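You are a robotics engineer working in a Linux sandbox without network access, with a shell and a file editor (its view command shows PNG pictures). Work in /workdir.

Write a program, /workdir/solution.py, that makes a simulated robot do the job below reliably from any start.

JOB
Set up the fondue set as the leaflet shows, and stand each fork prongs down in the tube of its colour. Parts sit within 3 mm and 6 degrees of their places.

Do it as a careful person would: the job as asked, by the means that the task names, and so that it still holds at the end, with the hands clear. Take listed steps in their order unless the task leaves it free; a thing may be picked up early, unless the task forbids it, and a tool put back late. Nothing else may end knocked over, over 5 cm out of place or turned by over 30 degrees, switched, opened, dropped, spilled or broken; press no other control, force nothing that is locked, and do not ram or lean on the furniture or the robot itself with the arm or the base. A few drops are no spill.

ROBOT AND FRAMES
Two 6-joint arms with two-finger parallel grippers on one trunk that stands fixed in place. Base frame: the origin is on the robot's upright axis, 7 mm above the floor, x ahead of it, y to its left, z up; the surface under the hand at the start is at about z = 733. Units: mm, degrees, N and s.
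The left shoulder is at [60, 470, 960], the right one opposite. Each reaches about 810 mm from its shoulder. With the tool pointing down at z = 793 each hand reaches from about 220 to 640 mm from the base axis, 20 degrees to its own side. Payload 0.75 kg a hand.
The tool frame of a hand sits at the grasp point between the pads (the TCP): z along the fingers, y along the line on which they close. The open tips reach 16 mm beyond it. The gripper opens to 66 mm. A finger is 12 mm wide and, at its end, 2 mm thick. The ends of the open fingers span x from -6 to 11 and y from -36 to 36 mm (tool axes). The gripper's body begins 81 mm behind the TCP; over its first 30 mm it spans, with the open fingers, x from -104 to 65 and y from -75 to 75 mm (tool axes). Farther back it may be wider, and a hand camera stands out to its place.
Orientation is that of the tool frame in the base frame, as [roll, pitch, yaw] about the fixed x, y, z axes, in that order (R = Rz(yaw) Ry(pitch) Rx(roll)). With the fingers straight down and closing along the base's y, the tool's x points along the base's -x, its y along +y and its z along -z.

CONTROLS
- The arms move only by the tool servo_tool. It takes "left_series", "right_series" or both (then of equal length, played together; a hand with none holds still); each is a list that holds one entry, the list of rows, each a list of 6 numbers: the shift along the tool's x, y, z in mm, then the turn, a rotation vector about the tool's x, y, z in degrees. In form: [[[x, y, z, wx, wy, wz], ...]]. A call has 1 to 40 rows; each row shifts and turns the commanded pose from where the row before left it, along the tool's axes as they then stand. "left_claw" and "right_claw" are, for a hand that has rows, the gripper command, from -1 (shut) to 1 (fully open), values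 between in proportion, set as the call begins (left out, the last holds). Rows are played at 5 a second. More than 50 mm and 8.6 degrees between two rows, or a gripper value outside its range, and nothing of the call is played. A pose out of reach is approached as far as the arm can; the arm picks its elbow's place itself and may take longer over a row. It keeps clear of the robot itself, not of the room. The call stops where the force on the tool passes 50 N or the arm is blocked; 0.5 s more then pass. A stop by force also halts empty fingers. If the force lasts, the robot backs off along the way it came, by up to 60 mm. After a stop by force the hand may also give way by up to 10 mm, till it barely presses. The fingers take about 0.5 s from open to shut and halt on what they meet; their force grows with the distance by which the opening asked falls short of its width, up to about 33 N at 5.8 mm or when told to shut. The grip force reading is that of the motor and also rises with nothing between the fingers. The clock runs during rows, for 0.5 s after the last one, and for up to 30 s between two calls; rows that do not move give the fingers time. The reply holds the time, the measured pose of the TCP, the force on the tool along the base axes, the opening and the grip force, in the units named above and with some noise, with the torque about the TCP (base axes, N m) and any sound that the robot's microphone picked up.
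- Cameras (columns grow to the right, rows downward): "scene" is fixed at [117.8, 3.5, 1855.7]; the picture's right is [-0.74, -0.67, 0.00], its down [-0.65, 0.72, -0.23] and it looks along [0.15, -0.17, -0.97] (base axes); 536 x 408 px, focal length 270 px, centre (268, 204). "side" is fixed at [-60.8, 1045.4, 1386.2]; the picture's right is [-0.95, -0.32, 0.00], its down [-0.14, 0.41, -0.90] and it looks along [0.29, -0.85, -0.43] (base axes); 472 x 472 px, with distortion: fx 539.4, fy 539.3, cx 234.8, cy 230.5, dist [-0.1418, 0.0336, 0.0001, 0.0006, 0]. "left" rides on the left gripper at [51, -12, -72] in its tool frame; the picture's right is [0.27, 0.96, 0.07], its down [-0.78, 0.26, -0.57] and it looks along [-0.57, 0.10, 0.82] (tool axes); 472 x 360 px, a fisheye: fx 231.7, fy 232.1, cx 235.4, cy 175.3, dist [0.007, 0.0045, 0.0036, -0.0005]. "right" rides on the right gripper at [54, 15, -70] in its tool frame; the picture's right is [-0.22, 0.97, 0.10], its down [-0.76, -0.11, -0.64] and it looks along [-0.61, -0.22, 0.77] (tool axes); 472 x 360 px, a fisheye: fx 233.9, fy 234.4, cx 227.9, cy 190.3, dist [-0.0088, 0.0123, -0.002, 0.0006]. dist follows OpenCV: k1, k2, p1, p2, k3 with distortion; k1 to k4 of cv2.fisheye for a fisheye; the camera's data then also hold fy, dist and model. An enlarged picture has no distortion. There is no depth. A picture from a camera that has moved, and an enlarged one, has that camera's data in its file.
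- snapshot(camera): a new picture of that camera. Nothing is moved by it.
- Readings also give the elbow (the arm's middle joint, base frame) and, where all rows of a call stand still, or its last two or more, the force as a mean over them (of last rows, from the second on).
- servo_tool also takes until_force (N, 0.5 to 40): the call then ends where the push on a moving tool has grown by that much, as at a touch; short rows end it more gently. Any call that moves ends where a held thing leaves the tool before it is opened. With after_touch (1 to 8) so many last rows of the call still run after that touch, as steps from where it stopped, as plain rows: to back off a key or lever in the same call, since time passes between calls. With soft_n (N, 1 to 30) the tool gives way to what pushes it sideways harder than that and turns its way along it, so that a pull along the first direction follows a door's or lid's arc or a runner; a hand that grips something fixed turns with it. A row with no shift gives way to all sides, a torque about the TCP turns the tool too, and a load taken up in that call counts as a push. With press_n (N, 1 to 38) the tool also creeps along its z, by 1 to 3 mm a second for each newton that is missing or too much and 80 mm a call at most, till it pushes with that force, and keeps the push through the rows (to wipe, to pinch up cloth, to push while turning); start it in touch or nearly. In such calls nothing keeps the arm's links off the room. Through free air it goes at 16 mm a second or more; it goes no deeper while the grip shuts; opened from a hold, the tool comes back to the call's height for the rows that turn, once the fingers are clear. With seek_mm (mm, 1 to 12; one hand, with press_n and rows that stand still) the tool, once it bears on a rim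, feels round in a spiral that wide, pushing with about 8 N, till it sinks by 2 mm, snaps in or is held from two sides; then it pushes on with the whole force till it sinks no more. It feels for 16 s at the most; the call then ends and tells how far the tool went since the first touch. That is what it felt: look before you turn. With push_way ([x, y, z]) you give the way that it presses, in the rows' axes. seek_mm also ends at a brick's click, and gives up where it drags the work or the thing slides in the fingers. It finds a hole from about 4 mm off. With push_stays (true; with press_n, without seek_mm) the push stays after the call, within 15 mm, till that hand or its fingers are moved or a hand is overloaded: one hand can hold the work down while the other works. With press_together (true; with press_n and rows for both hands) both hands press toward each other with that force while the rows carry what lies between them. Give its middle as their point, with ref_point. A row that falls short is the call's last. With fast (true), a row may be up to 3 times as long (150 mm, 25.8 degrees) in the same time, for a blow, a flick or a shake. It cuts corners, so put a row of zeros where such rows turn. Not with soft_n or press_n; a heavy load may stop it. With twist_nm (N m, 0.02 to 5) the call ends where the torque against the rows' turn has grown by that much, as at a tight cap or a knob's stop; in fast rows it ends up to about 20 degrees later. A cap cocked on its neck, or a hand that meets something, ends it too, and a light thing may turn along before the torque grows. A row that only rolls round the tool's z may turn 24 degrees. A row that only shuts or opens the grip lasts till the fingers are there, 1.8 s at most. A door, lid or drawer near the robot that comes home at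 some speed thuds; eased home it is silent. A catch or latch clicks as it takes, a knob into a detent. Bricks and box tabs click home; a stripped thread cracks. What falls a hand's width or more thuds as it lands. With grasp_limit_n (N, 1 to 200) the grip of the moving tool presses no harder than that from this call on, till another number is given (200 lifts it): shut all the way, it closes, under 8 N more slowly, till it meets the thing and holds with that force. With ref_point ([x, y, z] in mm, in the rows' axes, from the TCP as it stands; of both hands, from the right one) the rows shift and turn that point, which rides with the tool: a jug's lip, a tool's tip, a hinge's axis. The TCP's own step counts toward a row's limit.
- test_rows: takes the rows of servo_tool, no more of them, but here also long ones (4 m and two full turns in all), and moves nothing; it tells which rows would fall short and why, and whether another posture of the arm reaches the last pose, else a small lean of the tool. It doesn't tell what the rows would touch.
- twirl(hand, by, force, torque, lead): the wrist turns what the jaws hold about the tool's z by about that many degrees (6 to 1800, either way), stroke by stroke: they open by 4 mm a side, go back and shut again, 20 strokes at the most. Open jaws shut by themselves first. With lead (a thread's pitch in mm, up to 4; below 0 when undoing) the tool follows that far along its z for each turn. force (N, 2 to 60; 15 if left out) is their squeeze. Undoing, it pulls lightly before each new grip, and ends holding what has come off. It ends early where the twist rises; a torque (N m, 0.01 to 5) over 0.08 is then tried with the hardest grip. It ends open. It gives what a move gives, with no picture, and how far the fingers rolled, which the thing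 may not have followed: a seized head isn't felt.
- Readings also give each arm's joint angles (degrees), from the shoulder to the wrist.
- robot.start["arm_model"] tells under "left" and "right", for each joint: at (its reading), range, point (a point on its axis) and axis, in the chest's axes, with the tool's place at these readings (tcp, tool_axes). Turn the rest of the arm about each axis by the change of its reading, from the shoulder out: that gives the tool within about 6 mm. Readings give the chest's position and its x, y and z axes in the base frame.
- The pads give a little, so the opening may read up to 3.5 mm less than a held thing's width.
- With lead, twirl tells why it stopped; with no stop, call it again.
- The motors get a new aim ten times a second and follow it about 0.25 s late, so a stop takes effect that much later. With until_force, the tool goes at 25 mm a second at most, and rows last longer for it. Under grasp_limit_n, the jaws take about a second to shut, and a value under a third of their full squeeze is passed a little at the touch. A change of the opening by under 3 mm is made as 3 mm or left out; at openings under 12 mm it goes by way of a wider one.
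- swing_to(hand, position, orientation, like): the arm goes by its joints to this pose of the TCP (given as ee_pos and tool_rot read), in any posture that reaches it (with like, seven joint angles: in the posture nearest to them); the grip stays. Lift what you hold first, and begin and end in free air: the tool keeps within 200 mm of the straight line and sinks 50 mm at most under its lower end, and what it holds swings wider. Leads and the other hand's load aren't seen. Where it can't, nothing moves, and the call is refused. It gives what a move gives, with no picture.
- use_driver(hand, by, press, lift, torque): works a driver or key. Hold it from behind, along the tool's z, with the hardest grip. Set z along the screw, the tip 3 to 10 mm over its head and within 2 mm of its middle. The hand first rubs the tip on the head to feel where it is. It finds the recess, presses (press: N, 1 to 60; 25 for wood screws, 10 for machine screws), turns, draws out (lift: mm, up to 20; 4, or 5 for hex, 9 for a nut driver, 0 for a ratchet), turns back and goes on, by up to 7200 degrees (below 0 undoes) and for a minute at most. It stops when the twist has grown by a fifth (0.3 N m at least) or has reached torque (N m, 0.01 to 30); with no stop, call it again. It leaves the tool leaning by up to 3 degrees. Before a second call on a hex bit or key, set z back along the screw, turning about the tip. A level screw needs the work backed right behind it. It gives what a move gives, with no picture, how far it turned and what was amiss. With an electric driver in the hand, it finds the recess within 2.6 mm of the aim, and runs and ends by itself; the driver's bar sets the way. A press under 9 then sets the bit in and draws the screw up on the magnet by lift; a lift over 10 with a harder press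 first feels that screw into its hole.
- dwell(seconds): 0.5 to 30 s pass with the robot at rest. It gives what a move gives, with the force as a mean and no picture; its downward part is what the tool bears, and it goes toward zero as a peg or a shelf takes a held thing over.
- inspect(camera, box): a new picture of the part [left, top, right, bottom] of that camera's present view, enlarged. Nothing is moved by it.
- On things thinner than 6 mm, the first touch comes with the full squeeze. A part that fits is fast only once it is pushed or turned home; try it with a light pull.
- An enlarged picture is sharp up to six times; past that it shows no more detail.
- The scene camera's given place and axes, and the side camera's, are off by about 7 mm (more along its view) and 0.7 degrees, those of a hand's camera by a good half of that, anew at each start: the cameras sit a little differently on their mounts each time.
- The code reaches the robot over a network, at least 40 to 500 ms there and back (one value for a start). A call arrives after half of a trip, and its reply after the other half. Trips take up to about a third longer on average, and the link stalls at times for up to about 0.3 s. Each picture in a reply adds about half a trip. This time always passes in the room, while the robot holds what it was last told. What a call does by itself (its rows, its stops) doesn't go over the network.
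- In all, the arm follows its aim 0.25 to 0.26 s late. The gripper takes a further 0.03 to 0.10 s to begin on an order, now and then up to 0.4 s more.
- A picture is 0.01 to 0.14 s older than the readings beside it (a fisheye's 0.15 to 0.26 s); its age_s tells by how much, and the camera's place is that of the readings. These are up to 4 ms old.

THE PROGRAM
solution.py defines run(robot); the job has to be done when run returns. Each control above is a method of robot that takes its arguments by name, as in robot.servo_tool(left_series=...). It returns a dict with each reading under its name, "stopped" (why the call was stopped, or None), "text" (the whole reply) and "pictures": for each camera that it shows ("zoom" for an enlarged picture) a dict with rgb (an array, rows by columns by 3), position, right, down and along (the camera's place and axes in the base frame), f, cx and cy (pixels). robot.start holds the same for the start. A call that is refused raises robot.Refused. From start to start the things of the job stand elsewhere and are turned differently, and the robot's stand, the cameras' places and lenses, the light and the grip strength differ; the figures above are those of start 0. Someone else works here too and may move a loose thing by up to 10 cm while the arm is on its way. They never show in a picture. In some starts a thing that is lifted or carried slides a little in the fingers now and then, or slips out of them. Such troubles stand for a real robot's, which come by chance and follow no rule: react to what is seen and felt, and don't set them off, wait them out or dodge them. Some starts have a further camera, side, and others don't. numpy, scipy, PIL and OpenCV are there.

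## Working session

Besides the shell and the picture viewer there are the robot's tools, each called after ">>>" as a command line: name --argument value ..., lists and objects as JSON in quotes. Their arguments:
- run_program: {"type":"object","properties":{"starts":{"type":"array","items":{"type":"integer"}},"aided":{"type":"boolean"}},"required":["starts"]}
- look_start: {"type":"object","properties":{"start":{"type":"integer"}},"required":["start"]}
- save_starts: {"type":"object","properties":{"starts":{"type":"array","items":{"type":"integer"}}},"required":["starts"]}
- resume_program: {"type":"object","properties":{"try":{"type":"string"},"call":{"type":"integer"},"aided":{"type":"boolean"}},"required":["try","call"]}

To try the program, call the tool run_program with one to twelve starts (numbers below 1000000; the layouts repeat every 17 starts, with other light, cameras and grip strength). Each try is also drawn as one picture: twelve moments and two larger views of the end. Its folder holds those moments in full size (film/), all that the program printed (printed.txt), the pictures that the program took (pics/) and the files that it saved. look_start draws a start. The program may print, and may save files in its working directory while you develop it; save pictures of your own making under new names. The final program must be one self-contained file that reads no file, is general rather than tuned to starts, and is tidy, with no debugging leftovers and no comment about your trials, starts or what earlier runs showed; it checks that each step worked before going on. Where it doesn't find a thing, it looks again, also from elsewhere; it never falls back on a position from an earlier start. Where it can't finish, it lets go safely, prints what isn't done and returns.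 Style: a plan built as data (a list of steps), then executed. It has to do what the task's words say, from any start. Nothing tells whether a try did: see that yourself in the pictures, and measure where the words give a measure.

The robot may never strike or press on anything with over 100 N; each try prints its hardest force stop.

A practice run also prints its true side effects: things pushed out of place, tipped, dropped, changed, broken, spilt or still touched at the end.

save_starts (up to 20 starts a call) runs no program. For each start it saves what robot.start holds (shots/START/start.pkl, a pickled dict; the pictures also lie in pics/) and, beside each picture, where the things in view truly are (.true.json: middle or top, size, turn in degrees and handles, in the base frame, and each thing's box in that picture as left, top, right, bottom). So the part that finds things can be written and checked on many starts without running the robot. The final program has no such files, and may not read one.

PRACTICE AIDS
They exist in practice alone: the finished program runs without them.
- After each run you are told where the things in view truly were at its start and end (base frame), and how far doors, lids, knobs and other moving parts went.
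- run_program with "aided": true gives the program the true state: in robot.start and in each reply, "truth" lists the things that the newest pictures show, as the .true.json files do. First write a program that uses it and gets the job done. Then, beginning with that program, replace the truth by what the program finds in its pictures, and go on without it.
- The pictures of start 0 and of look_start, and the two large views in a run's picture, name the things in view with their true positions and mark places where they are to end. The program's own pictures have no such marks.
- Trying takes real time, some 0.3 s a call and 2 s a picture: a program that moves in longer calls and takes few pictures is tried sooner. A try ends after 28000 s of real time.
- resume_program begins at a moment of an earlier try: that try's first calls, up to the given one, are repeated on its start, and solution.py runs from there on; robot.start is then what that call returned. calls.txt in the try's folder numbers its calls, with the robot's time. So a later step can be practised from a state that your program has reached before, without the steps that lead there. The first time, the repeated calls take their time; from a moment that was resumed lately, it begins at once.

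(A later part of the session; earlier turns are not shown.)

```bash
cd /workdir && cat src/h_world.py
```

```text
# ---------------------------------------------------------------------------
# The world: all things, and looking at them
# ---------------------------------------------------------------------------

@dataclass
class Shot:
    """A picture, the frame of its camera, and the arm that carries the camera."""
    image: Image
    camera: Frame
    arm: Arm = None

    @property
    def back(self):
        """The base frame in the picture's axes."""
        return inverse(self.camera.pose @ self.image.turned)


def upright_at(place, point):
    """Level axes at a point of a thing that has this pose, in the thing's own frame."""
    return inverse(place) @ shift(*apply(place, point))


class World:
    def __init__(self, robot):
        self.robot, self.belief = robot, Belief()
        self.table = Frame(self.belief, None, shift(z=733), loose((0, 0, 8, 0.03, 0.03, 0)))
        self.overview = robot.start["pictures"]["scene"]
        self.overhead = Frame(self.belief, None, camera_pose(self.overview), loose((7, 7, 12, 0.7, 0.7, 0.7)))
        self.arms = [Arm(robot, self.belief, side) for side in ("right", "left")]
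        self.things = [Thing(self.belief, kind) for kind in (SLAB, LEAFLET, POT, RING, REST, BLOCK, COVER, CUP, TIN)]
        (self.slab, self.leaflet, self.pot, self.ring, self.rest, self.block,
         self.cover, self.cup, self.tin) = self.things
        self.forks = [Thing(self.belief, FORK, colour) for colour in COLOURS]
        self.legs = [Thing(self.belief, LEG) for _ in SOCKETS]
        self.things += self.forks + self.legs

    def others(self, thing=None):
        return [other for other in self.things if other.located and other is not thing]

    def other_arm(self, arm):
        return next(other for other in self.arms if other is not arm)

    def screens(self, shot, thing):
        """All that may hide a thing in a picture."""
        back = shot.back
        screens = [(other.shape, back @ other.pose, 0.8) for other in self.others(thing)]
        for arm in self.arms:
            if arm is shot.arm:
                screens.append((whole_fingers(round(arm.opening)), back @ arm.hand.pose, 0.5))
            elif not arm.parked:
                screens += [(shape, back @ place, 2.0) for shape, place in arm.body()]
        return screens

    def absorb(self, shot, thing, fit):
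        self.belief.absorb(thing, shot.camera, shot.image.turned @ fit.at, fit.information, fit.pull)

    @staticmethod
    def by_colour(shot, thing, fit, screens):
        """A fork's fit is void if the place of its cap lacks the colour, and needs fewer edges if most has it."""
        cap = CAP[Sighting(shot.image, thing.shape, screens).in_view(fit.at, CAP)] if thing.colour else ()
        if len(cap) <= len(CAP) / 2:
            return fit
        share = np.mean(likeness(shot.image.colours(apply(fit.at, cap)), 0, thing.colour) > 0.2)
        return replace(fit, score=fit.score if share else 0.0, needed=0.7 * SEEN if share > 0.75 else SEEN)

    def measure(self, shot, thing, jolt=None, news=True, margin=0.04):
        """Fits a thing to a picture; a jolt is how it may have been shifted, which has to fit better by a margin.
        A good fit is taken in if it shows such a shift, or if the view is a new one."""
        screens, expected = self.screens(shot, thing), shot.back @ thing.pose
        covariance = self.belief.doubt(thing, shot.camera)

        def best_fit(doubt):
            best = max((Sighting(shot.image, shape, screens).fit(expected, doubt)
                        for shape in (thing.shape, *thing.kind.variants)), key=lambda fit: fit.score)
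            return self.by_colour(shot, thing, best, screens)

        fit = best_fit(covariance)
        if jolt is not None:
            shifted = best_fit(covariance + jolt)
            margin += 25 / max(shifted.length, 1) if thing is self.slab or thing.seated else 0
            lowest = apply(inverse(shot.back @ self.table.pose) @ shifted.at, thing.kind.points)[:, 2].min()
            if (shifted.good and shifted.score > fit.score + margin and lowest > -5
                    and shifted.length > max(0.6 * fit.length, 25)):
                thing.loosen(jolt)
                fit, news, covariance = shifted, True, covariance + jolt
        if fit.good and (moves := thing.kind.lookalikes):
            # A round body fits however it is turned, and a rod however it has slid: its handle, holes or ends decide.
            sighting, play = Sighting(shot.image, thing.shape, screens), loose(np.abs(moves).max(0) / 1.5)
            other = max((sighting.settle(fit.at @ step(move), expected, covariance + play, 2.5) for move in moves),
                        key=lambda fit: fit.score)
            if (other.score - fit.score) * fit.length > 15 and other.length > fit.length - 15:
                thing.loosen(play)
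                fit, news = other, True
        if fit.good and news:
            self.absorb(shot, thing, fit)
        return fit

    def settle(self):
        """Lets the arms come to rest, since a picture is older than the readings beside it."""
        if not all(arm.settled for arm in self.arms):
            reply = self.robot.dwell(seconds=0.5)
            for arm in self.arms:
                arm.note(reply)
                arm.settled = True

    def shots(self, arm, points, most=2, widest=220):
        """Enlarged pictures from a hand's camera that cover the points."""
        self.settle()
        size, pixels = np.array(arm.lens["rgb"].shape[1::-1]), arm.fisheye(points)
        pixels = pixels[((pixels > 0) & (pixels < size)).all(1) & (np.linalg.norm(pixels - size / 2, axis=1) < 215)]
        groups = [pixels] if len(pixels) else []
        while 0 < len(groups) < most and np.ptp(groups[0], axis=0).max() > widest:
            along = groups[0][:, np.ptp(groups[0], axis=0).argmax()]
            first = along < (along.min() + along.max()) / 2
            groups = sorted([groups[0][first], groups[0][~first], *groups[1:]], key=lambda g: -np.ptp(g, axis=0).max())
        found = []
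        for group in groups:
            half = np.clip(np.ptp(group, axis=0).max() / 2 + 12, 50, widest / 2 + 20)
            middle = np.clip((group.min(0) + group.max(0)) / 2, half, size - half)
            found.append(self.enlarge(arm, [*(middle - half), *(middle + half)]))
        return found

    def zoom(self, arm, box):
        picture = self.robot.inspect(camera=arm.side, box=[float(side) for side in box])["pictures"]["zoom"]
        arm.note_tool(camera_pose(picture) @ inverse(arm.camera.nominal))
        return picture

    def enlarge(self, arm, box):
        return Shot(Image(self.zoom(arm, box)), arm.camera, arm)

    def look(self, arm, points, things, most=2):
        """Measures things (each with its jolt) round the points; returns the most telling fit of each."""
        shots = self.shots(arm, points, most)
        return {thing: max([self.measure(shot, thing, jolt) for shot in shots] or [Fit(HERE)],
                           key=lambda fit: (fit.good, fit.length)) for thing, jolt in things}

    def top_shot(self):
        """The table from the overhead camera."""
        height = self.table.pose[2, 3]
        whole = self.robot.snapshot(camera="scene")["pictures"]["scene"]
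        tiles = [self.robot.inspect(camera="scene", box=box)["pictures"]["zoom"] for box in tile_boxes(whole, height)]
        return Shot(join_tiles(whole, tiles, self.overhead.pose, height), self.overhead)

    def top_shot_by(self, arm):
        """The table as far as a hand's camera sees it."""
        self.settle()
        size = np.array(arm.lens["rgb"].shape[1::-1])
        corners = [size * (x, y) for x in (0.08, 0.44) for y in (0.03, 0.49)]
        tiles = [self.zoom(arm, [*corner, *(corner + 0.48 * size)]) for corner in corners]
        return Shot(join_tiles(tiles[0], tiles[1:], arm.camera.pose, self.table.pose[2, 3]), arm.camera, arm)

    def still_there(self, thing):
        fit = self.measure(self.top_shot(), thing, news=False)
        return fit.good or fit.hidden

    def survey(self):
        """Checks from above that the things are where they are believed to be, and searches for the others."""
        shot = self.top_shot()
        for thing in self.others():
            fit = self.measure(shot, thing, news=False)
            if thing.parent is self.table or thing.parent is self.slab and fit.length > 600:
                fit = self.measure(shot, thing, self.nudge(thing), False, 0.2 if thing.seated else 0.06)
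            gone = thing.parent is self.table and not (fit.good or fit.hidden)
            if gone or thing.misses_at(thing.pose) > 1:
                thing.parent = None
        self.search(shot, self.things)
        return shot

    def search(self, shot, things):
        lost = [thing for thing in things if thing.parent is None]
        search = TopSearch(shot.image) if lost else None
        for thing in lost:
            if thing.kind is LEG and self.block.located and not thing.missed:
                thing.put(self.block, BLOCK_HOLES[self.legs.index(thing)], loose((0.4, 0.4, 0.3, 1, 1, 0)))
            else:
                self.find(shot, search, thing)

    def nudge(self, thing, distance=5.0, angle=5.0):
        """The covariance of a push along the table."""
        lying = tilt_of(thing.pose) > 45
        return loose((distance, distance, 0, 0, 0, angle if thing.kind.period or lying else 0),
                     upright_at(thing.pose, thing.shape.middle * lying))

    def grey(self, shot):
        """The tone of the slab's top."""
        spots = [[x, y, 15] for x in range(30, 90, 10) for y in range(-80, 81, 10)]
        tones = shot.image.colours(apply(shot.back @ self.slab.pose, spots)) if self.slab.located else []
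        return np.median(tones, 0) if len(tones) else np.zeros(3)

    def weights(self, shot, search, thing):
        """How likely it is, from what else lies there and from the colour, that the anchor is over each cell."""
        cells = search.cells.reshape(-1, 3)
        weights = np.ones(len(cells))
        if thing is self.rest:
            weights *= np.linalg.norm(cells - self.ring.local[:3, 3], axis=1) < 30 if self.ring.located else 0
        else:
            eye = inverse(shot.back)[:3, 3]
            for other in self.others(thing):
                back = inverse(other.pose)
                covered = other.shape.hides(apply(back @ self.table.pose, cells), apply(back, eye), 0.0)
                weights[covered] *= 0.6 if other in (self.slab, self.rest) else 0.2
        if thing is self.leaflet and self.slab.located:
            weights *= cells[:, 0] > self.slab.local[0, 3] - 50
        if thing.colour:
            pixels = shot.image.pixels(apply(shot.back @ self.table.pose, search.cells + [0, 0, 12]))
            tones = cv2.remap(shot.image.smooth(1.5), pixels.astype(np.float32), None, cv2.INTER_LINEAR)
            weights *= likeness(tones, self.grey(shot), thing.colour).ravel()
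        return weights.reshape(search.cells.shape[:2])

    def find(self, shot, search, thing):
        """Searches the table for a thing and gives it its place."""
        kind, shape, table = thing.kind, thing.shape, shot.back @ self.table.pose
        if thing is self.block:
            shape = Shape(*shape.solids, *[Round(hole, 20, 80, 6) for leg, hole in zip(self.legs, BLOCK_HOLES)
                                           if leg.parent is thing or not (leg.parent or leg.missed)])
        sighting = Sighting(shot.image, shape, self.screens(shot, thing))
        weights = self.weights(shot, search, thing)
        pitch, fits = max(2.0, 170 / (kind.shape.radius + norm(kind.anchor - kind.shape.middle))), []
        for rest in kind.rests:
            period = kind.period if tilt_of(rest) < 45 else 360
            yaws = yaw_of(thing.local) + np.arange(-period / 2, period / 2 or 1, pitch)
            if kind is LEAFLET:
                yaws = np.arange(-135, -45, pitch)
            for place in search.candidates(table, shape, kind.anchor, rest, yaws, weights, 4):
                sigma = (25 if kind is LEAFLET else 2.5, 2.5, 8, 0.5, 0.5, pitch if period else 0)
                about = HERE if kind is LEAFLET else upright_at(place, kind.anchor)
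                fit = sighting.fit(table @ place, loose(sigma, about))
                fits.append((self.by_colour(shot, thing, fit, sighting.screens), place, period))
        for fit, place, _ in fits:
            doubts = thing.misses_at(self.table.pose @ place) + (apply(place, shape.middle)[0] < NEAR_EDGE)
            fit.score *= 0.8 ** doubts * (fit.length > 1.5 * kind.shape.radius)
        fit, place, period = max(fits, key=lambda entry: entry[0].score, default=(Fit(HERE), HERE, 0))
        if fit.good:
            lifted, sigma = self.footing(thing, place)
            thing.put(self.table, lifted, loose((40, 40, *sigma, 20 if period else 0), upright_at(place, kind.anchor)))
            self.absorb(shot, thing, fit)

    def footing(self, thing, place):
        """The pose of a thing on what lies under it, and the doubt about its height and its tilt."""
        if thing is self.leaflet:
            return place, (3, 2, 2)
        if thing is self.ring and (not self.rest.located or gap(self.rest.local, place)[0] < 25):
            return shift(z=12) @ place, (0.3, 0.2, 0.2)
        points = apply(self.table.pose @ place, thing.kind.points)
        touched = [other for other in self.others(thing) if thing.kind.mass
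                   and other.shape.distance(apply(inverse(other.pose), points)).min() < -4]
        return (shift(z=10) @ place, (8, 8, 8)) if touched else (place, (0.2, 0.15, 0.15))

    def tube_colours(self, shot):
        """The tube that belongs to each colour."""
        rim = [polar(8.2, angle, 72)[:3, 3] for angle in range(0, 360, 20)]
        tones = [shot.image.colours(apply(shot.back @ self.slab.pose @ tube, rim)) for tube in TUBES]
        shades = np.array([chroma(np.median(t, 0) - self.grey(shot)) if len(t) else np.zeros(2) for t in tones])
        order = max(itertools.permutations(range(len(TUBES))),
                    key=lambda order: (shades[list(order)] * list(COLOURS.values())).sum())
        return {colour: TUBES[k] for colour, k in zip(COLOURS, order)}
```

```bash
cd /workdir && cat src/f_top.py && grep -n "COLOURS\|def likeness\|def chroma\|^CAP\|^SEEN" -A3 src/c_parts.py src/d_view.py | head -80
```

```text
# ---------------------------------------------------------------------------
# The table from above: where each kind of thing may lie
# ---------------------------------------------------------------------------

AREA = np.array([[130.0, -740.0], [820.0, 600.0]])      # the part of the table that the arms reach
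NEAR_EDGE = 215.0                                       # nearer than this there is hardly any table
DOWNWARD = turn(0, 180)


def tile_boxes(picture, height):
    """Boxes of the overhead picture that cover the table at about a pixel per millimetre."""
    grid = np.stack(np.meshgrid(*(np.arange(a, b + 1, 30) for a, b in AREA.T), [height]), -1).reshape(-1, 3)
    seen, whole = apply(inverse(camera_pose(picture)), grid), Image(picture)
    pixels = whole.pixels(seen)
    pixels = pixels[whole.contains(pixels, 0)]
    size = whole.size * max(1 / 5.5, whole.f / np.median(seen[:, 2]))
    low, high = pixels.min(0), pixels.max(0)
    counts = np.ceil((high - low - 0.06 * size) / (0.94 * size)).astype(int)
    corners = itertools.product(*map(np.linspace, low, high - size, counts))
    return [[*map(float, corner), *map(float, corner + size)] for corner in map(np.array, corners)
            if (np.abs(pixels - corner - size / 2) < 0.47 * size).all(1).any()]


def join_tiles(whole, tiles, eye, height):
    """One picture from the place of the camera that looks straight down."""
    f, (x, y) = eye[2, 3] - height, eye[:2, 3]
    cx, cy = x - AREA[0, 0], AREA[1, 1] - y
    size = (int(AREA[1, 0] - AREA[0, 0]) + 360, int(AREA[1, 1] - AREA[0, 1]))
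    turned = pose(rotation=eye[:3, :3].T @ DOWNWARD[:3, :3])
    rays = turned[:3, :3] @ np.linalg.inv([[f, 0, cx - 0.5], [0, f, cy - 0.5], [0, 0, 1]])
    total = np.full((size[1], size[0], 4), 1e-9, np.float32)
    for picture in [whole, *tiles]:
        rows, columns = (np.minimum(np.arange(n), np.arange(n)[::-1]) for n in picture["rgb"].shape[:2])
        weight = np.clip((np.minimum.outer(rows, columns) - 1) / 12, 0, 1) * (1e-4 if picture is whole else 1)
        lens = np.array([[picture["f"], 0, picture["cx"] - 0.5], [0, picture["f"], picture["cy"] - 0.5], [0, 0, 1]])
        layers = np.dstack([picture["rgb"] * weight[..., None], weight]).astype(np.float32)
        total += cv2.warpPerspective(layers, lens @ rays, size, flags=cv2.INTER_LINEAR | cv2.WARP_INVERSE_MAP)
    rgb = np.clip(total[..., :3] / total[..., 3:] + 0.5, 0, 255).astype(np.uint8)
    return Image(dict(rgb=rgb, f=f, cx=cx, cy=cy), turned)


class TopSearch:
    """Slides and turns the level edges of a shape over the table, each at its own height."""

    def __init__(self, image):
        self.image, self.maps = image, edge_maps(image.smooth(0.9), 2)
        self.corner = shift(AREA[0, 0], AREA[1, 1]) @ DOWNWARD
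        self.size = tuple(((AREA[1] - AREA[0] + [100, 0]) // 2).astype(int).tolist())
        self.cells = apply(self.corner, np.stack(np.meshgrid(*map(np.arange, self.size), [0]), -1)[:, :, 0] * 2)

    def level_maps(self, table, height):
        plane = (table @ shift(z=height) @ self.corner)[:3, [0, 1, 3]] * [2, 2, 1]
        lens = np.c_[np.eye(2) * self.image.f, self.image.centre] / 2
        warp, size = np.r_[lens, [UP]] @ plane, (self.size[0] + 80, self.size[1])
        return [cv2.warpPerspective(m, warp, size, flags=cv2.INTER_LINEAR | cv2.WARP_INVERSE_MAP) for m in self.maps]

    @staticmethod
    def template(shape, rest):
        """The level edges that show from above; short edges get more than their share of the points."""
        back = inverse(rest)
        eyes = [apply(back, polar(r, a, 5000)[:3, 3]) for r, a in ((1, 0), (900, 10), (900, 130), (900, 250))]
        points, tangents, numbers = shape.outline(eyes[0], 1.5)
        keep = ~np.any([shape.hides(points, eye) for eye in eyes], 0) & (np.abs(tangents @ rest[2, :3]) < 0.3)
        shares = np.cumsum(keep / np.sqrt(np.bincount(numbers)[numbers]))
        chosen = np.searchsorted(shares, spread(keep.sum(), 2.0) * shares[-1])
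        return apply(rest, points[chosen]), tangents[chosen] @ rest[:3, :3].T

    def candidates(self, table, shape, anchor, rest, yaws, weights, count):
        """The best poses on the table (given in the picture's axes), with a weight for each place of the anchor."""
        points, tangents = self.template(shape, rest)
        levels = np.round(points[:, 2] / 7)
        groups = [(levels == n, self.level_maps(table, points[levels == n, 2].mean())) for n in np.unique(levels)]
        anchor = apply(rest, anchor)
        best, best_yaw = np.zeros(weights.shape, np.float32), np.zeros(weights.shape)
        for yaw in yaws:
            spin = (DOWNWARD @ turn(2, yaw))[:3, :3]
            pixels, normals = (points - anchor) @ spin[:2].T, tangents @ spin[[1, 0]].T * [-1, 1]
            response = sum(match_edges(maps, pixels[g], normals[g], 0, self.size) * np.float32(g.mean())
                           for g, maps in groups)
            best_yaw[response > best] = yaw
            best = np.maximum(best, response)
        return [flat(*self.cells[peak], best_yaw[peak]) @ shift(*-anchor[:2]) @ rest
                for peak, value in peaks(best * weights, count, 5) if value > 0.1]


def chroma(tones):
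    return np.stack([tones[..., 0] - tones[..., 1], (tones[..., 0] + tones[..., 1]) / 2 - tones[..., 2]], -1)


def likeness(tones, grey, colour):
    """From 0 to 1, how much more these tones resemble a colour than the other colours, wood or grey."""
    references = np.array([COLOURS[colour], *(v for k, v in COLOURS.items() if k != colour), (0.18, 0.4), (0, 0)])
    distances = ((chroma(tones - grey)[..., None, :] - references) ** 2).sum(-1)
    shares = np.exp((distances.min(-1, keepdims=True) - distances) / 0.06)
    return shares[..., 0] / shares.sum(-1)
src/c_parts.py:163:CAP = np.outer(range(184, 203, 2), UP)      # points of a fork's coloured end
src/c_parts.py-164-
src/c_parts.py-165-BLOCK = Kind("leg block", Shape(Block((-62, -26, 0), BLOCK_CORNER)), period=180)
src/c_parts.py-166-
--
src/c_parts.py:175:COLOURS = {"red": (0.74, 0.5), "yellow": (0.04, 0.76), "green": (-0.45, 0.12), "blue": (-0.29, -0.52)}
--
src/d_view.py:73:SEEN = 0.38         # the share of its edges by which a thing counts as seen
src/d_view.py-74-
src/d_view.py-75-
src/d_view.py-76-def edge_maps(tones, slack):
```

```bash
cd /workdir && cat src/j_work.py src/k_main.py
```

```text
# ---------------------------------------------------------------------------
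# Skills: calibrating, finding, picking, placing and recovering
# ---------------------------------------------------------------------------

# Where a part is offered in turn until it goes in: along and across the hand, in units of the step's play.
OFFERS = ((0, 0), (0, 0), (1, 0), (-1, 0), (0, 1), (0, -1), (2, 0), (-2, 0), (0, 2), (0, -2), (3, 0), (-3, 0))
# The parts of the table at which a hand's camera looks for a thing that doesn't show from above.
LOOKOUTS = ((420, -200), (420, 150), (400, -480), (400, 400), (620, -300), (620, 100))


@dataclass(eq=False)
class Step:
    """One part and its place on the slab."""
    text: str
    parts: list             # any loose one of these serves
    place: np.ndarray
    depth: float            # how far the part sinks into, or over, what takes it
    stage: int = 0          # the steps of one stage may come in any order
    guides: tuple = ()      # the steps whose parts take this one
    after: tuple = ()       # other steps that have to be done first
    play: float = 1.0       # by how many millimetres an offer is moved after one that failed
    allowed: tuple = (3.0, 6.0)     # how far off, and how far turned, it may seem; more if its place holds it captive
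    part: Thing = None      # the part that is in the place
    riders: tuple = ()      # the steps whose parts are resting on it
    tries: int = 0
    done: bool = False

    def error(self):
        """How far the part is from its place, as a share of what is allowed."""
        off, kind = inverse(self.place) @ self.part.local, self.part.kind
        yaw = wrap(yaw_of(off), kind.period) if kind.period and not kind.slender else 0.0
        aside = max(norm(apply(off - HERE, share * kind.shape.middle * [1, 1, 0])[:2]) for share in (0, 1))
        distance = math.hypot(aside, max(off[2, 3], 0.3 * -off[2, 3]))
        return max(distance / self.allowed[0], math.hypot(tilt_of(off), yaw) / self.allowed[1])

    def passes(self):
        """Whether the part is well within its limits; with each try, less is asked."""
        return self.error() < 0.6 + 0.05 * self.tries


class Worker:
    def __init__(self, robot):
        self.robot, self.world = robot, World(robot)
        self.planner = Planner(self.world)
        self.shunned = []       # the grasps that were tried since a step last went well
        self.slides_left = 4

    # Getting about

    @staticmethod
    def parking(arm):
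        return flat(230, 680 * arm.sign, 1080, 50 * arm.sign) @ turn(1, 180)

    def go(self, arm, tool):
        if not arm.friction.plausible:
            arm.regain()
        path, arm.ceiling = self.planner.route(arm, tool), -np.inf
        arm.follow(path)

    def travel(self, arm, tool):
        """Takes a hand to a pose; the other one gets out of the way unless it holds something."""
        other = self.world.other_arm(arm)
        if not other.held:
            self.park(other)
        self.go(arm, tool)
        arm.ceiling = tool[2, 3]

    def park(self, *arms):
        """Parks these hands, the highest first."""
        for arm in sorted(arms, key=lambda arm: -arm.hand.pose[2, 3]):
            if not arm.parked:
                self.go(arm, self.parking(arm))
                arm.parked = True

    def swing_away(self, arm):
        """Parks a hand that is high above the table, from any posture."""
        arm.swing(self.parking(arm))
        arm.parked = True

    def go_to_see(self, arm, points, distances, seen_from=(), apart=None, along=np.zeros(3)):
        views = self.planner.viewpoints(arm, points, distances, seen_from, apart, along)
        if len(views):
            self.travel(arm, views[0])
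        return len(views) > 0

    # Finding things

    def prepare(self):
        """Finds the things and calibrates the arms; returns the tube of each colour."""
        world = self.world
        for arm in world.arms:
            self.swing_away(arm)
        world.survey()
        self.locate([world.slab])
        for arm in world.arms:
            self.calibrate(arm)
        shot = self.look_over()
        self.locate([world.slab])
        self.planner.mark_ground()
        return world.tube_colours(shot)

    def calibrate(self, arm):
        """Learns how the camera sits from the fingers, and the errors of the joints from views of the slab."""
        world, seen_from, misses, mounted = self.world, [], 0, False
        while len(seen_from) < 3 + misses:
            points = apply(world.slab.pose, SLAB.points)
            if not self.go_to_see(arm, points[::20], (170, 230, 300), seen_from, world.slab):
                break
            mounted = mounted or self.find_mount(arm)
            seen_from.append(arm.joints)
            shot = world.shots(arm, points, 1)[0]
            fit = world.measure(shot, world.slab, news=False)
            if mounted and fit.score > SEEN + max(0.06 - 0.03 * misses, 0):
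                world.absorb(shot, world.slab, fit)
            elif (misses := misses + 1) > 3 or not world.still_there(world.slab):
                raise Trouble(f"the {arm.side} camera doesn't show the {'slab' if mounted else 'fingers'}")

    def find_mount(self, arm):
        """Seeks the fingers at many distances from their camera; tells whether one pose fits at three openings."""
        world, shots, sightings = self.world, [], []
        for opening in (30, 42, 54):
            arm.grip(opening, 5)
            ends = [(x, y * (opening / 2 + 10), z) for x, z in ((-8, 0), (10, FINGER_TIP + 12)) for y in (-1, 1)]
            shots += world.shots(arm, apply(arm.hand.pose, ends), 1)
            sightings.append(Sighting(shots[-1].image, seen_fingers(arm.opening)))
        arm.grip(WIDEST)
        expected, doubt = inverse(arm.camera.local), world.belief.doubt(arm.hand, arm.camera)
        layer = loose((4, 4, 1, 0.4, 0.4, 0.4), arm.camera.local)
        starts = [sighting.fit(shift(z=depth) @ expected, layer, 2).at
                  for depth, sighting in zip(np.linspace(-21, 21, 29), itertools.cycle(sightings))]
        fits = max(([sighting.settle(start, expected, doubt, 3.5) for sighting in sightings] for start in starts),
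                   key=lambda fits: sum(fit.score for fit in fits))
        if np.mean([fit.score for fit in fits]) < SEEN + 0.1:
            return False
        shot, fit = min(zip(shots, fits), key=lambda pair: sum(gap(pair[1].at, other.at)[0] for other in fits))
        world.absorb(shot, arm.hand, fit)
        return True

    def locate(self, parts):
        """One of these that is loose and whose place is known; if there is none, the hands' cameras search."""
        world, parts = self.world, [part for part in parts if not part.seated]
        for x, y in LOOKOUTS:
            if any(part.located for part in parts):
                break
            arm = next(arm for arm in world.arms if arm.sign * y > 0)
            area = apply(world.table.pose, [(x + dx, y + dy, 0) for dx in (-60, 60) for dy in (-60, 60)])
            if self.go_to_see(arm, area, (260, 330)):
                world.search(world.top_shot_by(arm), parts)
        found = [part for part in parts if part.located]
        if not found:
            raise Trouble(f"the {parts[0].name} is nowhere to be seen")
        return found[0]

    @staticmethod
    def near(thing, point, reach=110):
        points = apply(thing.pose, thing.kind.points)
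        return points[np.linalg.norm(points - point, axis=1) < reach]

    # Picking

    def look_at_loose(self, arm, thing, tool):
        """Measures a thing that is about to be gripped; if it doesn't show, it may lie higher, lower or askew."""
        world = self.world
        holders = [(world.block, world.nudge(world.block))] if thing.parent is world.block else []
        askew = loose((3, 3, 8, 6, 6, 0), upright_at(thing.pose, thing.shape.middle))
        for jolt in (world.nudge(thing), world.nudge(thing) + askew):
            if world.look(arm, self.near(thing, tool[:3, 3]), holders + [(thing, jolt)])[thing].good:
                return
        thing.missed.append(thing.middle)
        raise Trouble(f"the {thing.name} isn't where it was")

    def seize(self, thing, move):
        """Brings the fingers round a thing and shuts them."""
        arm, grasp = move.arm, move.grasp

        def tool():
            return thing.pose @ move.spin @ grasp.at

        arm.claw = grasp.opening
        self.travel(arm, shift(z=HOVER) @ tool())
        self.look_at_loose(arm, thing, tool())
        arm.hover(tool(), TIPS, 13, 1.5)
        self.look_at_loose(arm, thing, tool())
        arm.hover(tool(), TIPS, 4, 1.2)
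        if arm.sink(tool(), TIPS) > 3.2:
            raise Trouble(f"the fingers don't get down to the {thing.name}")
        arm.grip(0)
        if arm.empty or not -4.5 < arm.opening - grasp.width < 3:
            arm.grip(grasp.opening)
            thing.missed.append(thing.middle)
            raise Trouble(f"the fingers didn't close on the {thing.name}")

    def draw_in_slab(self):
        """Slides the slab nearer if it has been pushed out of the arms' reach."""
        world, slab = self.world, self.locate([self.world.slab])
        while self.slides_left and (move := self.planner.slab_move()):
            self.slides_left -= 1
            self.seize(slab, move)
            arm, start = move.arm, move.arm.hand.pose
            with contextlib.suppress(Trouble):
                arm.straight(move.spot @ inverse(slab.pose) @ start, 3)
                arm.relax()
            arm.grip(move.grasp.opening)
            slab.put(world.table, shift(*arm.offset(start, TIPS)[:2]) @ slab.local, loose((5, 5, 0.2, 0.1, 0.1, 6)))
            self.recover()
            self.look_over()
            self.locate([slab])

    def pick(self, thing, move):
        """Lifts a thing. A thin one that tips over in the fingers is laid back before it falls."""
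        arm = move.arm
        self.seize(thing, move)
        self.take(arm, thing, move)
        start, lying, (*corners, top) = arm.hand.pose, thing.pose, self.planner.hoist(arm)
        arm.straight(top, 0.3 * arm.pace, corners)
        self.look_in_hand(arm)
        if thing.kind.thin and tilt_of(inverse(lying) @ thing.pose) > 13:
            arm.straight(shift(z=5) @ start, 6, corners[::-1])
            arm.sink(start, TIPS)
            self.leave(arm, lying)
            raise Trouble(f"the {thing.name} tips over in the fingers")

    def drag(self, thing, move):
        """Raises one side of a thing that lies flat, and drags it to where that side is propped up."""
        arm = move.arm
        self.seize(thing, move)
        self.take(arm, thing, move)
        arm.load(thing.kind.mass / 2)
        *corners, end = np.array([thing.pose, *move.track]) @ self.planner.raised(thing.kind, move.grasp)
        arm.straight(end, 7, corners)
        with contextlib.suppress(Trouble):
            arm.sink(move.spot @ move.grasp.at, TIPS, 2)
        self.leave(arm, move.spot)

    def take(self, arm, thing, move):
        """From now on the thing rides in the hand. The pads have centred it, and may have turned a thin wall."""
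        local, spin = inverse(arm.hand.pose) @ thing.pose @ move.spin, adjoint(inverse(move.spin))
        doubt = spin @ self.world.belief.doubt(thing, arm.hand) @ spin.T
        doubt += loose((0.4, 0.6, 0.4, 1, 0.5, 1 if move.grasp.width > 6 else 3.5), move.grasp.at @ shift(z=10))
        local[1, 3] -= (local @ move.grasp.at)[1, 3]
        arm.held, arm.source = thing, (thing.parent, thing.pose)
        thing.put(arm.hand, local, doubt)
        thing.seated, thing.missed = False, []
        arm.load(thing.kind.mass)

    @staticmethod
    def slide(arm):
        """The covariance of a slide in the fingers. A fork's swing can be told only if its prongs are in view."""
        thing = arm.held
        turns = (7 if thing.kind.thin else 3, 5, 1.5)
        if thing.kind.slender:
            turns = (1, 5 if arm.faces(thing.local[None, :3, 3])[0] else 0.7, 1)
        return loose((3, 0.4, 3, *turns), inverse(thing.local) @ shift(z=10))

    def look_in_hand(self, arm):
        thing, slide = arm.held, self.slide(arm)
        sinking = loose((0, 0, 12, 0, 0, 0), upright_at(thing.pose, thing.shape.middle))
        for reach, jolt in ((110, slide), (155, 6 * slide), (155, 3 * slide + sinking)):
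            if self.world.look(arm, self.near(thing, arm.hand.pose[:3, 3], reach), [(thing, jolt)])[thing].good:
                return
        raise Trouble(f"the {thing.name} doesn't sit in the hand as it should")

    # Placing

    def set_down(self, arm, places, costs=0.0):
        """Sets the held thing down at the best of these places on the table."""
        thing, place = arm.held, self.planner.place_for(arm, places, 35, costs)
        self.travel(arm, shift(z=35) @ place @ inverse(thing.local))
        fit = self.world.look(arm, self.near(thing, arm.hand.pose[:3, 3], 190), [(thing, self.slide(arm))])[thing]
        tool = self.planner.place_for(arm, place[None], 35) @ inverse(thing.local)
        if fit.good:
            arm.hover(tool, TIPS, 8, 3)
        if arm.sink(tool, TIPS, -1) > 15 and fit.good:
            raise Trouble(f"the {thing.name} doesn't get down to the table")
        self.leave(arm, place)

    def leave(self, arm, place):
        """Lets go of a thing that has been set down, and measures how it has settled."""
        thing = arm.held
        self.let_go(arm, place, self.world.table)
        self.world.look(arm, self.near(thing, arm.hand.pose[:3, 3], 190), [(thing, self.world.nudge(thing))])

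    def target_of(self, step):
        """The step's place, shifted toward the parts that take it."""
        shifts = [(guide.part.local - guide.place)[:2, 3] for guide in step.guides]
        return self.world.slab.pose @ shift(*np.mean([(0, 0), *shifts], 0)) @ step.place

    def look_at_place(self, arm, step, height):
        """Measures the held part, and then its foot against what takes it, with every camera that is near."""
        world, thing, slide = self.world, arm.held, self.slide(arm)
        takers, found = [world.slab] + [guide.part for guide in step.guides], set()
        if thing.kind.slender:
            self.look_in_hand(arm)
        reach, around, slide = (50, 30, 0.3 * slide) if thing.kind.slender else (190, 80, slide)
        lookers = [looker for looker in (world.other_arm(arm), arm) if not looker.parked]
        for looker in lookers:
            points = np.vstack([self.near(thing, thing.pose[:3, 3] + max(step.depth - height, 0) * UP, reach),
                                self.near(world.slab, apply(self.target_of(step), step.depth * UP), around)])
            things = [(taker, None if taker in found else world.nudge(taker, 2, 1)) for taker in takers]
            fits = world.look(looker, points, things + [(thing, slide)])
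            found |= {seen for seen, fit in fits.items() if fit.good}
        if found.isdisjoint(takers) and not fits[world.slab].hidden:
            raise Trouble("the slab isn't where it was")
        if thing not in found:
            self.look_in_hand(arm)

    def post_spotter(self, arm, place):
        """Brings the other hand to where its camera will see the foot of the held part at this place."""
        world, spotter, outline = self.world, self.world.other_arm(arm), arm.held.kind.points
        points = apply(place, outline[outline[:, 2] < 65])
        with contextlib.suppress(NoWay):
            if self.go_to_see(spotter, points[some(len(points), 40)], (200, 260, 320), apart=arm.held,
                              along=arm.hand.pose[:3, 1]):
                world.look(spotter, self.near(world.slab, place[:3, 3], 200), [(world.slab, None)], 1)

    @staticmethod
    def entered(thing, target, depth):
        """Whether a part is down in what takes it, and neither caught on its rim nor beside it."""
        rises = apply(thing.pose - target, thing.kind.sole)[:, 2]
        return rises.max() < np.clip(0.7 * depth, 4.5, 10) and norm(apply(thing.pose - target, depth * UP)[:2]) < 7

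    def insert(self, arm, step):
        """Brings the held part down into its place and lets go."""
        thing, rise, target = arm.held, step.depth + 25, self.target_of(step)
        spin = inverse(target) @ self.planner.place_for(arm, target @ thing.kind.turns, rise)

        def aim(along=0, across=0):
            tool = self.target_of(step) @ spin @ inverse(thing.local)
            aside = step.play * (across * tool[:3, 1] + along * np.cross(tool[:3, 1], UP))
            return shift(*aside[:2]) @ tool, thing.local[:3, 3]

        self.travel(arm, shift(z=rise) @ aim()[0])
        self.post_spotter(arm, shift(z=step.depth + 5) @ target @ spin)
        self.look_at_place(arm, step, rise)
        for offer in OFFERS:
            self.planner.place_for(arm, (self.target_of(step) @ spin)[None], rise)
            arm.hover(*aim(), step.depth + 7, 1.5)
            self.look_at_place(arm, step, step.depth + 7)
            arm.hover(*aim(*offer), step.depth + 2.5, 0.7)
            height = arm.sink(*aim(*offer), 0.15 * step.depth if thing.kind.level else 0.8)
            if height < 15:
                self.look_at_place(arm, step, height)
                if self.entered(thing, self.target_of(step) @ spin, step.depth):
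                    break
        else:
            raise Trouble(f"the {thing.name} doesn't go into its place")
        if thing.kind.level:
            self.centre(arm, step, aim)
        self.let_go(arm, self.target_of(step) @ spin, self.world.slab)

    def centre(self, arm, step, aim):
        """Eases the held part, which is down in its place, to the middle of it. A heavy one is slid there."""
        kind = arm.held.kind
        for lift, tolerance in zip((2, 3.5, 4.5), min(step.allowed[0] / 3, 3) * np.array([1.0, 1.3, 1.6])):
            if kind.mass > 0.15:
                arm.load(0.4 * kind.mass)
                arm.ease(*aim(), 0.7 * tolerance)
            else:
                arm.hover(*aim(), lift, 0.7 * tolerance, 5, free=False)
            arm.sink(*aim(), 0.4)
            self.look_at_place(arm, step, 0)
            if norm(arm.offset(*aim())[:2]) < tolerance:
                break

    def let_go(self, arm, target, onto):
        """Opens the fingers and lifts the hand clear."""
        thing = arm.held
        arm.load(0.0)
        turned = turn(2, yaw_of(thing.pose @ inverse(target))) @ target
        place = pose([*thing.pose[:2, 3], target[2, 3]], turned[:3, :3])
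        arm.held, doubt = None, 0.3 + 0.12 * tilt_of(place) * thing.kind.thin
        thing.put(onto, inverse(onto.pose) @ place, loose((0, 0, doubt, doubt, doubt, 0), upright_at(place, (0, 0, 0))))
        thing.loosen(self.world.nudge(thing, 1, 1.5))
        arm.grip(min(arm.opening + RELEASE, WIDEST))
        top = apply(place, thing.kind.points)[:, 2].max()
        arm.straight(shift(z=max(HOVER, top + 20 - apply(arm.hand.pose, TIPS)[2])) @ arm.hand.pose, 10)

    def look_at_seated(self, arm, thing, place):
        """Measures a part that was put in its place, from other sides if a camera misses it."""
        world, seen_from = self.world, []
        if thing.kind.slender:
            thing.loosen(loose((1, 1, 0.5, 3, 3, 10), shift(z=25)))
        settling = loose((3, 3, 3, 3, 3, 3 if thing.kind.period else 0))
        while True:
            points = self.near(thing, thing.middle)
            fits = [world.look(looker, points, [(world.slab, None), (thing, settling)])[thing]
                    for looker in (world.other_arm(arm), arm) if not looker.parked]
            disputed = any(fit.score < SEEN / 2 and not fit.hidden for fit in fits) and not seen_from
            if any(fit.good for fit in fits) and not disputed:
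                self.bed(thing, place)
                return
            seen_from.append(arm.joints)
            if len(seen_from) > 2 or not self.go_to_see(arm, points[::5], (110, 160), seen_from, thing):
                thing.lose()
                raise Trouble(f"the {thing.name} didn't stay in its place")

    def bed(self, thing, place):
        """A part that seems to be about as low as its place, or lower, rests on what takes it."""
        if thing.local[2, 3] - place[2, 3] < 1.2:
            at = shift(z=place[2, 3] - thing.local[2, 3]) @ thing.local
            self.world.belief.absorb(thing, self.world.slab, at, np.diag([0, 0, 10, 0, 0, 0]))

    def recheck(self, step):
        """Whether a part that seemed to be out of its place passes when it is seen from near by."""
        thing = step.part
        arm = min(self.world.arms, key=lambda arm: gap(arm.shoulder, thing.pose)[0])
        thing.loosen(self.world.nudge(thing, 1, 1.5))
        if self.go_to_see(arm, self.near(thing, thing.middle)[::5], (110, 160), apart=thing):
            self.look_at_seated(arm, thing, step.place)
        return step.passes()

    def straighten(self, step):
        """Turns a part in its place, together with the parts that rest on it."""
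        world, move = self.world, self.planner.slide_for(step.part, self.target_of(step))
        if not move:
            raise Trouble(f"there is no way to grip the {step.part.name}")
        arm = move.arm
        self.seize(step.part, move)
        arm.hover(self.target_of(step) @ move.grasp.at, TIPS, 0, 0.6, 4, free=False)
        arm.relax()
        arm.grip(move.grasp.opening)
        change, parts = step.place @ inverse(step.part.local), [each.part for each in (step, *step.riders)]
        for part in parts:
            part.put(world.slab, change @ part.local, world.nudge(part, 1, 2))
        self.back_off(arm)
        shown = [(world.slab, None)] + [(part, world.nudge(part, 2, 4)) for part in parts if part.kind.has_handle]
        world.look(arm, self.near(step.part, step.part.middle), shown)

    def install(self, step):
        """Carries out one step, by way of the table if no single grasp serves."""
        self.draw_in_slab()
        if step.part and self.recheck(step):
            return
        if step.riders:
            self.straighten(step)
            return
        thing = step.part or self.locate(step.parts)
        for _ in range(4):
            self.park(*self.world.arms)
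            move = self.planner.move_for(thing, self.target_of(step), step.depth + 25, self.shunned)
            self.shunned.append(move.grasp)
            if move.spot is None:
                self.pick(thing, move)
                self.insert(move.arm, step)
                self.look_at_seated(move.arm, thing, step.place)
                thing.seated, step.part, self.shunned = True, thing, []
                return
            if move.track:
                self.drag(thing, move)
            else:
                self.pick(thing, move)
                self.set_down(move.arm, move.spot @ thing.kind.turns)
            self.shunned.pop()
        raise Trouble(f"the {thing.name} doesn't come within reach of its place")

    # Recovering

    def look_over(self):
        self.park(*self.world.arms)
        return self.world.survey()

    @staticmethod
    def back_off(arm):
        """Lifts a hand to the height from which it came down, and notes if it has lost its load."""
        if arm.held and arm.empty:
            arm.load(0.0)
            arm.held.lose()
            arm.held = None
        if not arm.held and not arm.claw:
            arm.grip(arm.opening + RELEASE)
        rise, arm.ceiling = arm.ceiling - arm.hand.pose[2, 3], -np.inf
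        if rise > 5:
            arm.straight(shift(z=rise) @ arm.hand.pose, 10)

    def put_back(self, arm):
        """Sets the held thing down where it was taken, or on free table near there."""
        thing, (support, source) = arm.held, arm.source
        places, costs = self.planner.free_places(thing)
        costs += np.linalg.norm(carried(places, thing.shape.middle[None])[:, 0] - apply(source, thing.shape.middle),
                                axis=1) / 150
        if support is self.world.table:
            places, costs = np.concatenate([places, [source]]), np.append(costs, 0)
        turns = thing.kind.turns
        self.set_down(arm, (places[:, None] @ turns).reshape(-1, 4, 4), np.repeat(costs, len(turns)))

    def recover(self):
        """After a trouble: both hands empty and parked."""
        arms = sorted((arm for arm in self.world.arms if not arm.parked), key=lambda arm: bool(arm.held))
        for arm in arms:
            self.back_off(arm)
        for arm in arms:
            if arm.held:
                self.put_back(arm)
            self.park(arm)

    def retreat(self):
        """The last resort: a hand lowers what it holds until it bears on something, lets go, rises and swings away."""
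        for arm in self.world.arms:
            start, table = arm.hand.pose, self.world.table.pose[2, 3]
            if arm.held:
                thing = arm.held
                with contextlib.suppress(Trouble):
                    arm.sink(shift(z=table - apply(thing.pose, thing.kind.points)[:, 2].min()) @ start, TIPS)
                arm.load(0.0)
                arm.held = None
                thing.put(self.world.table, inverse(self.world.table.pose) @ thing.pose, loose((5, 5, 5, 5, 5, 5)))
                arm.grip(arm.opening + RELEASE)
            if not arm.parked:
                with contextlib.suppress(Trouble):
                    for rise in np.arange(40, table + 320 - start[2, 3], 40):
                        arm.straight(shift(z=rise) @ start)
                self.swing_away(arm)


# ---------------------------------------------------------------------------
# The plan, and carrying it out
# ---------------------------------------------------------------------------

TRIES = 6


def make_plan(world, tubes):
    """The steps of the leaflet. Sockets and tubes are filled from the far side to the near one."""
    def farness(place):
        return -norm((world.slab.pose @ place)[:2, 3] - world.arms[0].shoulder[:2, 3])

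    seat = SEAT @ FLOOR
    cup = Step("set the burner cup in its seat", [world.cup], seat @ turn(2, -15), 6, 1)
    tin = Step("put the fuel tin in the cup", [world.tin], seat @ shift(z=4), 18, 2, (cup,), allowed=(6, 6))
    cover = Step("put the cover on the burner", [world.cover], seat @ flat(0, 0, 22, 15), 10, 3, (cup, tin))
    legs = [Step("stand a leg in its socket", world.legs, socket @ FLOOR, 23, 4, allowed=(7, 12))
            for socket in sorted(SOCKETS, key=farness)]
    ring = Step("set the iron ring on the legs", [world.ring], seat @ shift(z=80), 9, 5, tuple(legs),
                (cup, cover), allowed=(3, 4))
    pot = Step("set the caquelon on the ring", [world.pot], seat @ shift(z=85), 7, 6, (ring,))
    forks = [Step(f"stand the {fork.name} in its tube", [fork], tubes[fork.colour] @ FLOOR, 70, 7,
                  play=3.0, allowed=(25, 20))
             for fork in sorted(world.forks, key=lambda fork: farness(tubes[fork.colour]))]
    return [cup, tin, cover, *legs, ring, pot, *forks]


def attempt(worker, action, *arguments):
    """The result of an action, or None after a trouble, from which the worker then recovers."""
    troubles = (Trouble, worker.robot.Refused, np.linalg.LinAlgError)
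    try:
        return action(*arguments)
    except troubles as trouble:
        print(f"Trouble: {trouble}.")
    for remedy in (worker.recover, worker.recover, worker.recover, worker.retreat):
        with contextlib.suppress(*troubles):
            remedy()
            break
    return None


def judge(plan):
    """A step is done if its part is in its place. One that is only just within its limits
    is done anew while tries are left and it can still be moved."""
    for step in reversed(plan):
        if step.part and step.part.seated:
            step.riders = tuple(later for later in plan if later.part and step in later.guides)
            pinned = (any(later.part and step in later.after for later in plan)
                      or bool(step.riders) and not step.part.kind.has_handle)
            step.done = pinned or step.tries == TRIES or step.passes()
        else:
            step.part, step.riders, step.done = None, (), False


def next_step(plan):
    ready = [step for step in plan
             if not step.done and step.tries < TRIES and all(other.done for other in step.guides + step.after)]
    return min(ready, key=lambda step: (step.stage, step.tries // 2), default=None)


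def run(robot):
    worker = Worker(robot)
    tubes = next(filter(None, (attempt(worker, worker.prepare) for _ in range(TRIES))), None)
    if not tubes:
        print("Not done: everything, since the slab wasn't found.")
        return
    plan = make_plan(worker.world, tubes)
    while step := next_step(plan):
        step.tries += 1
        attempt(worker, worker.install, step)
        attempt(worker, worker.look_over)
        judge(plan)
    undone = [step.text for step in plan if not step.part or step.error() > 1]
    print("Not done: " + "; ".join(undone) + "." if undone else "The fondue set is set up.")
```

```bash
cd /workdir && sed -n 150,175p src/c_parts.py && grep -n "def colours" -A8 src/d_view.py && grep -n "def in_view" -A12 src/d_view.py && grep -n "class Fit" -A28 src/d_view.py
```

```text
    Round(HERE, 0, 7.3, 57, 60.7, edges="bottom flank"),
    Round(HERE, 7.3, 29, 60.7, 71.8, bore=61.5, edges="flank top"),
    Round(HERE, 29, 63.6, 71.8, 74, bore=70.9, edges="top bore flank"),
    Round(POT_HANDLE, 3, 22.3, 5.9, edges="flank"), Round(POT_HANDLE, 22.3, 82.8, 8.9)),
    mass=0.21, has_handle=True, lookalikes=HANDLE_TWISTS,
    grasps=all_round(pinches((71.9, 0, 54), POT_WALL @ X_AXIS, POT_WALL @ -UP, 3, 24, 10, FAR_LEANS),
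                     range(-135, 136, 15)))

FORK = Kind("fork", fork_shape(0), rests=(shift(z=6) @ turn(1, -90) @ shift(z=-102.5),), period=90, mass=0.01,
            level=False, anchor=(0, 0, 192.5), slender=True, variants=(fork_shape(90),),
            grasps=pinches((0, 0, 158), Y_AXIS, -X_AXIS, 12, 24, 4.3, range(-40, 41, 8))
            + pinches((0, 0, 150), Y_AXIS, -X_AXIS, 12, 22, 2, range(-30, 31, 10), 2.0))

CAP = np.outer(range(184, 203, 2), UP)      # points of a fork's coloured end

BLOCK = Kind("leg block", Shape(Block((-62, -26, 0), BLOCK_CORNER)), period=180)

REST = Kind("wooden rest", Shape(
    Block((-40, -75, 0), (-30, 75, 12)), Block((30, -75, 0), (40, 75, 12)), Block((-30, -7, 0), (30, 7, 5))),
    period=180)

LEAFLET = Kind("leaflet", Shape(Block((-210, 0, -2), (210, 297, 0), turn(0, 62), fillet=0.01),
                                Block((59, 13, 0), (166, 82, 0.1), turn(0, 62), fillet=0.01)))

# The forks' caps and the tubes' collars against grey, as logarithms: red over green, and yellow over blue.
COLOURS = {"red": (0.74, 0.5), "yellow": (0.04, 0.76), "green": (-0.45, 0.12), "blue": (-0.29, -0.52)}
40:    def colours(self, points):
41-        pixels = self.pixels(points)
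42-        x, y = np.round(pixels[self.contains(pixels)]).astype(int).T
43-        return self.tones[y, x]
44-
45-    def normals(self, points, tangents):
46-        """Unit normals of the projected edges, and the pixels that a millimetre of edge covers."""
47-        along = (tangents[:, :2] - points[:, :2] / points[:, 2:] * tangents[:, 2:]) / points[:, 2:] * self.f
48-        length = np.linalg.norm(along, axis=1)
150:    def in_view(self, at, points):
151-        """The indices of those points of the shape that lie in the picture and behind nothing else."""
152-        seen = apply(at, points)
153-        keep = np.flatnonzero((seen[:, 2] > 15) & self.image.contains(self.image.pixels(seen)))
154-        for shape, place, margin in self.screens:
155-            back = inverse(place)
156-            keep = keep[~shape.hides(apply(back, seen[keep]), back[:3, 3], margin)]
157-        return keep
158-
159-    def edges(self, at, pitch=4.0):
160-        """The visible edge points, their tangents, edge numbers, and the share of pitch that each covers."""
161-        eye, spacing = inverse(at)[:3, 3], pitch / self.scale(at)
162-        points, tangents, numbers = self.shape.outline(eye, spacing)
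121:class Fit:
122-    """A shape's pose in the axes of a picture, and what the edges tell about a step from there."""
123-    at: np.ndarray
124-    score: float = 0.0
125-    length: float = 0.0
126-    information: np.ndarray = None
127-    pull: np.ndarray = None
128-    needed: float = SEEN
129-
130-    @property
131-    def good(self):
132-        return self.score > self.needed
133-
134-    @property
135-    def hidden(self):
136-        """Whether too little of the shape would show to tell anything."""
137-        return self.length < 40
138-
139-
140-class Sighting:
141-    """One shape in one picture, behind the shapes that may hide it (each with its pose and a margin)."""
142-
143-    def __init__(self, image, shape, screens=()):
144-        self.image, self.shape, self.screens = image, shape, screens
145-
146-    def scale(self, at):
147-        """Pixels per millimetre."""
148-        return self.image.f / max(apply(at, self.shape.middle)[2], 60.0)
149-
```

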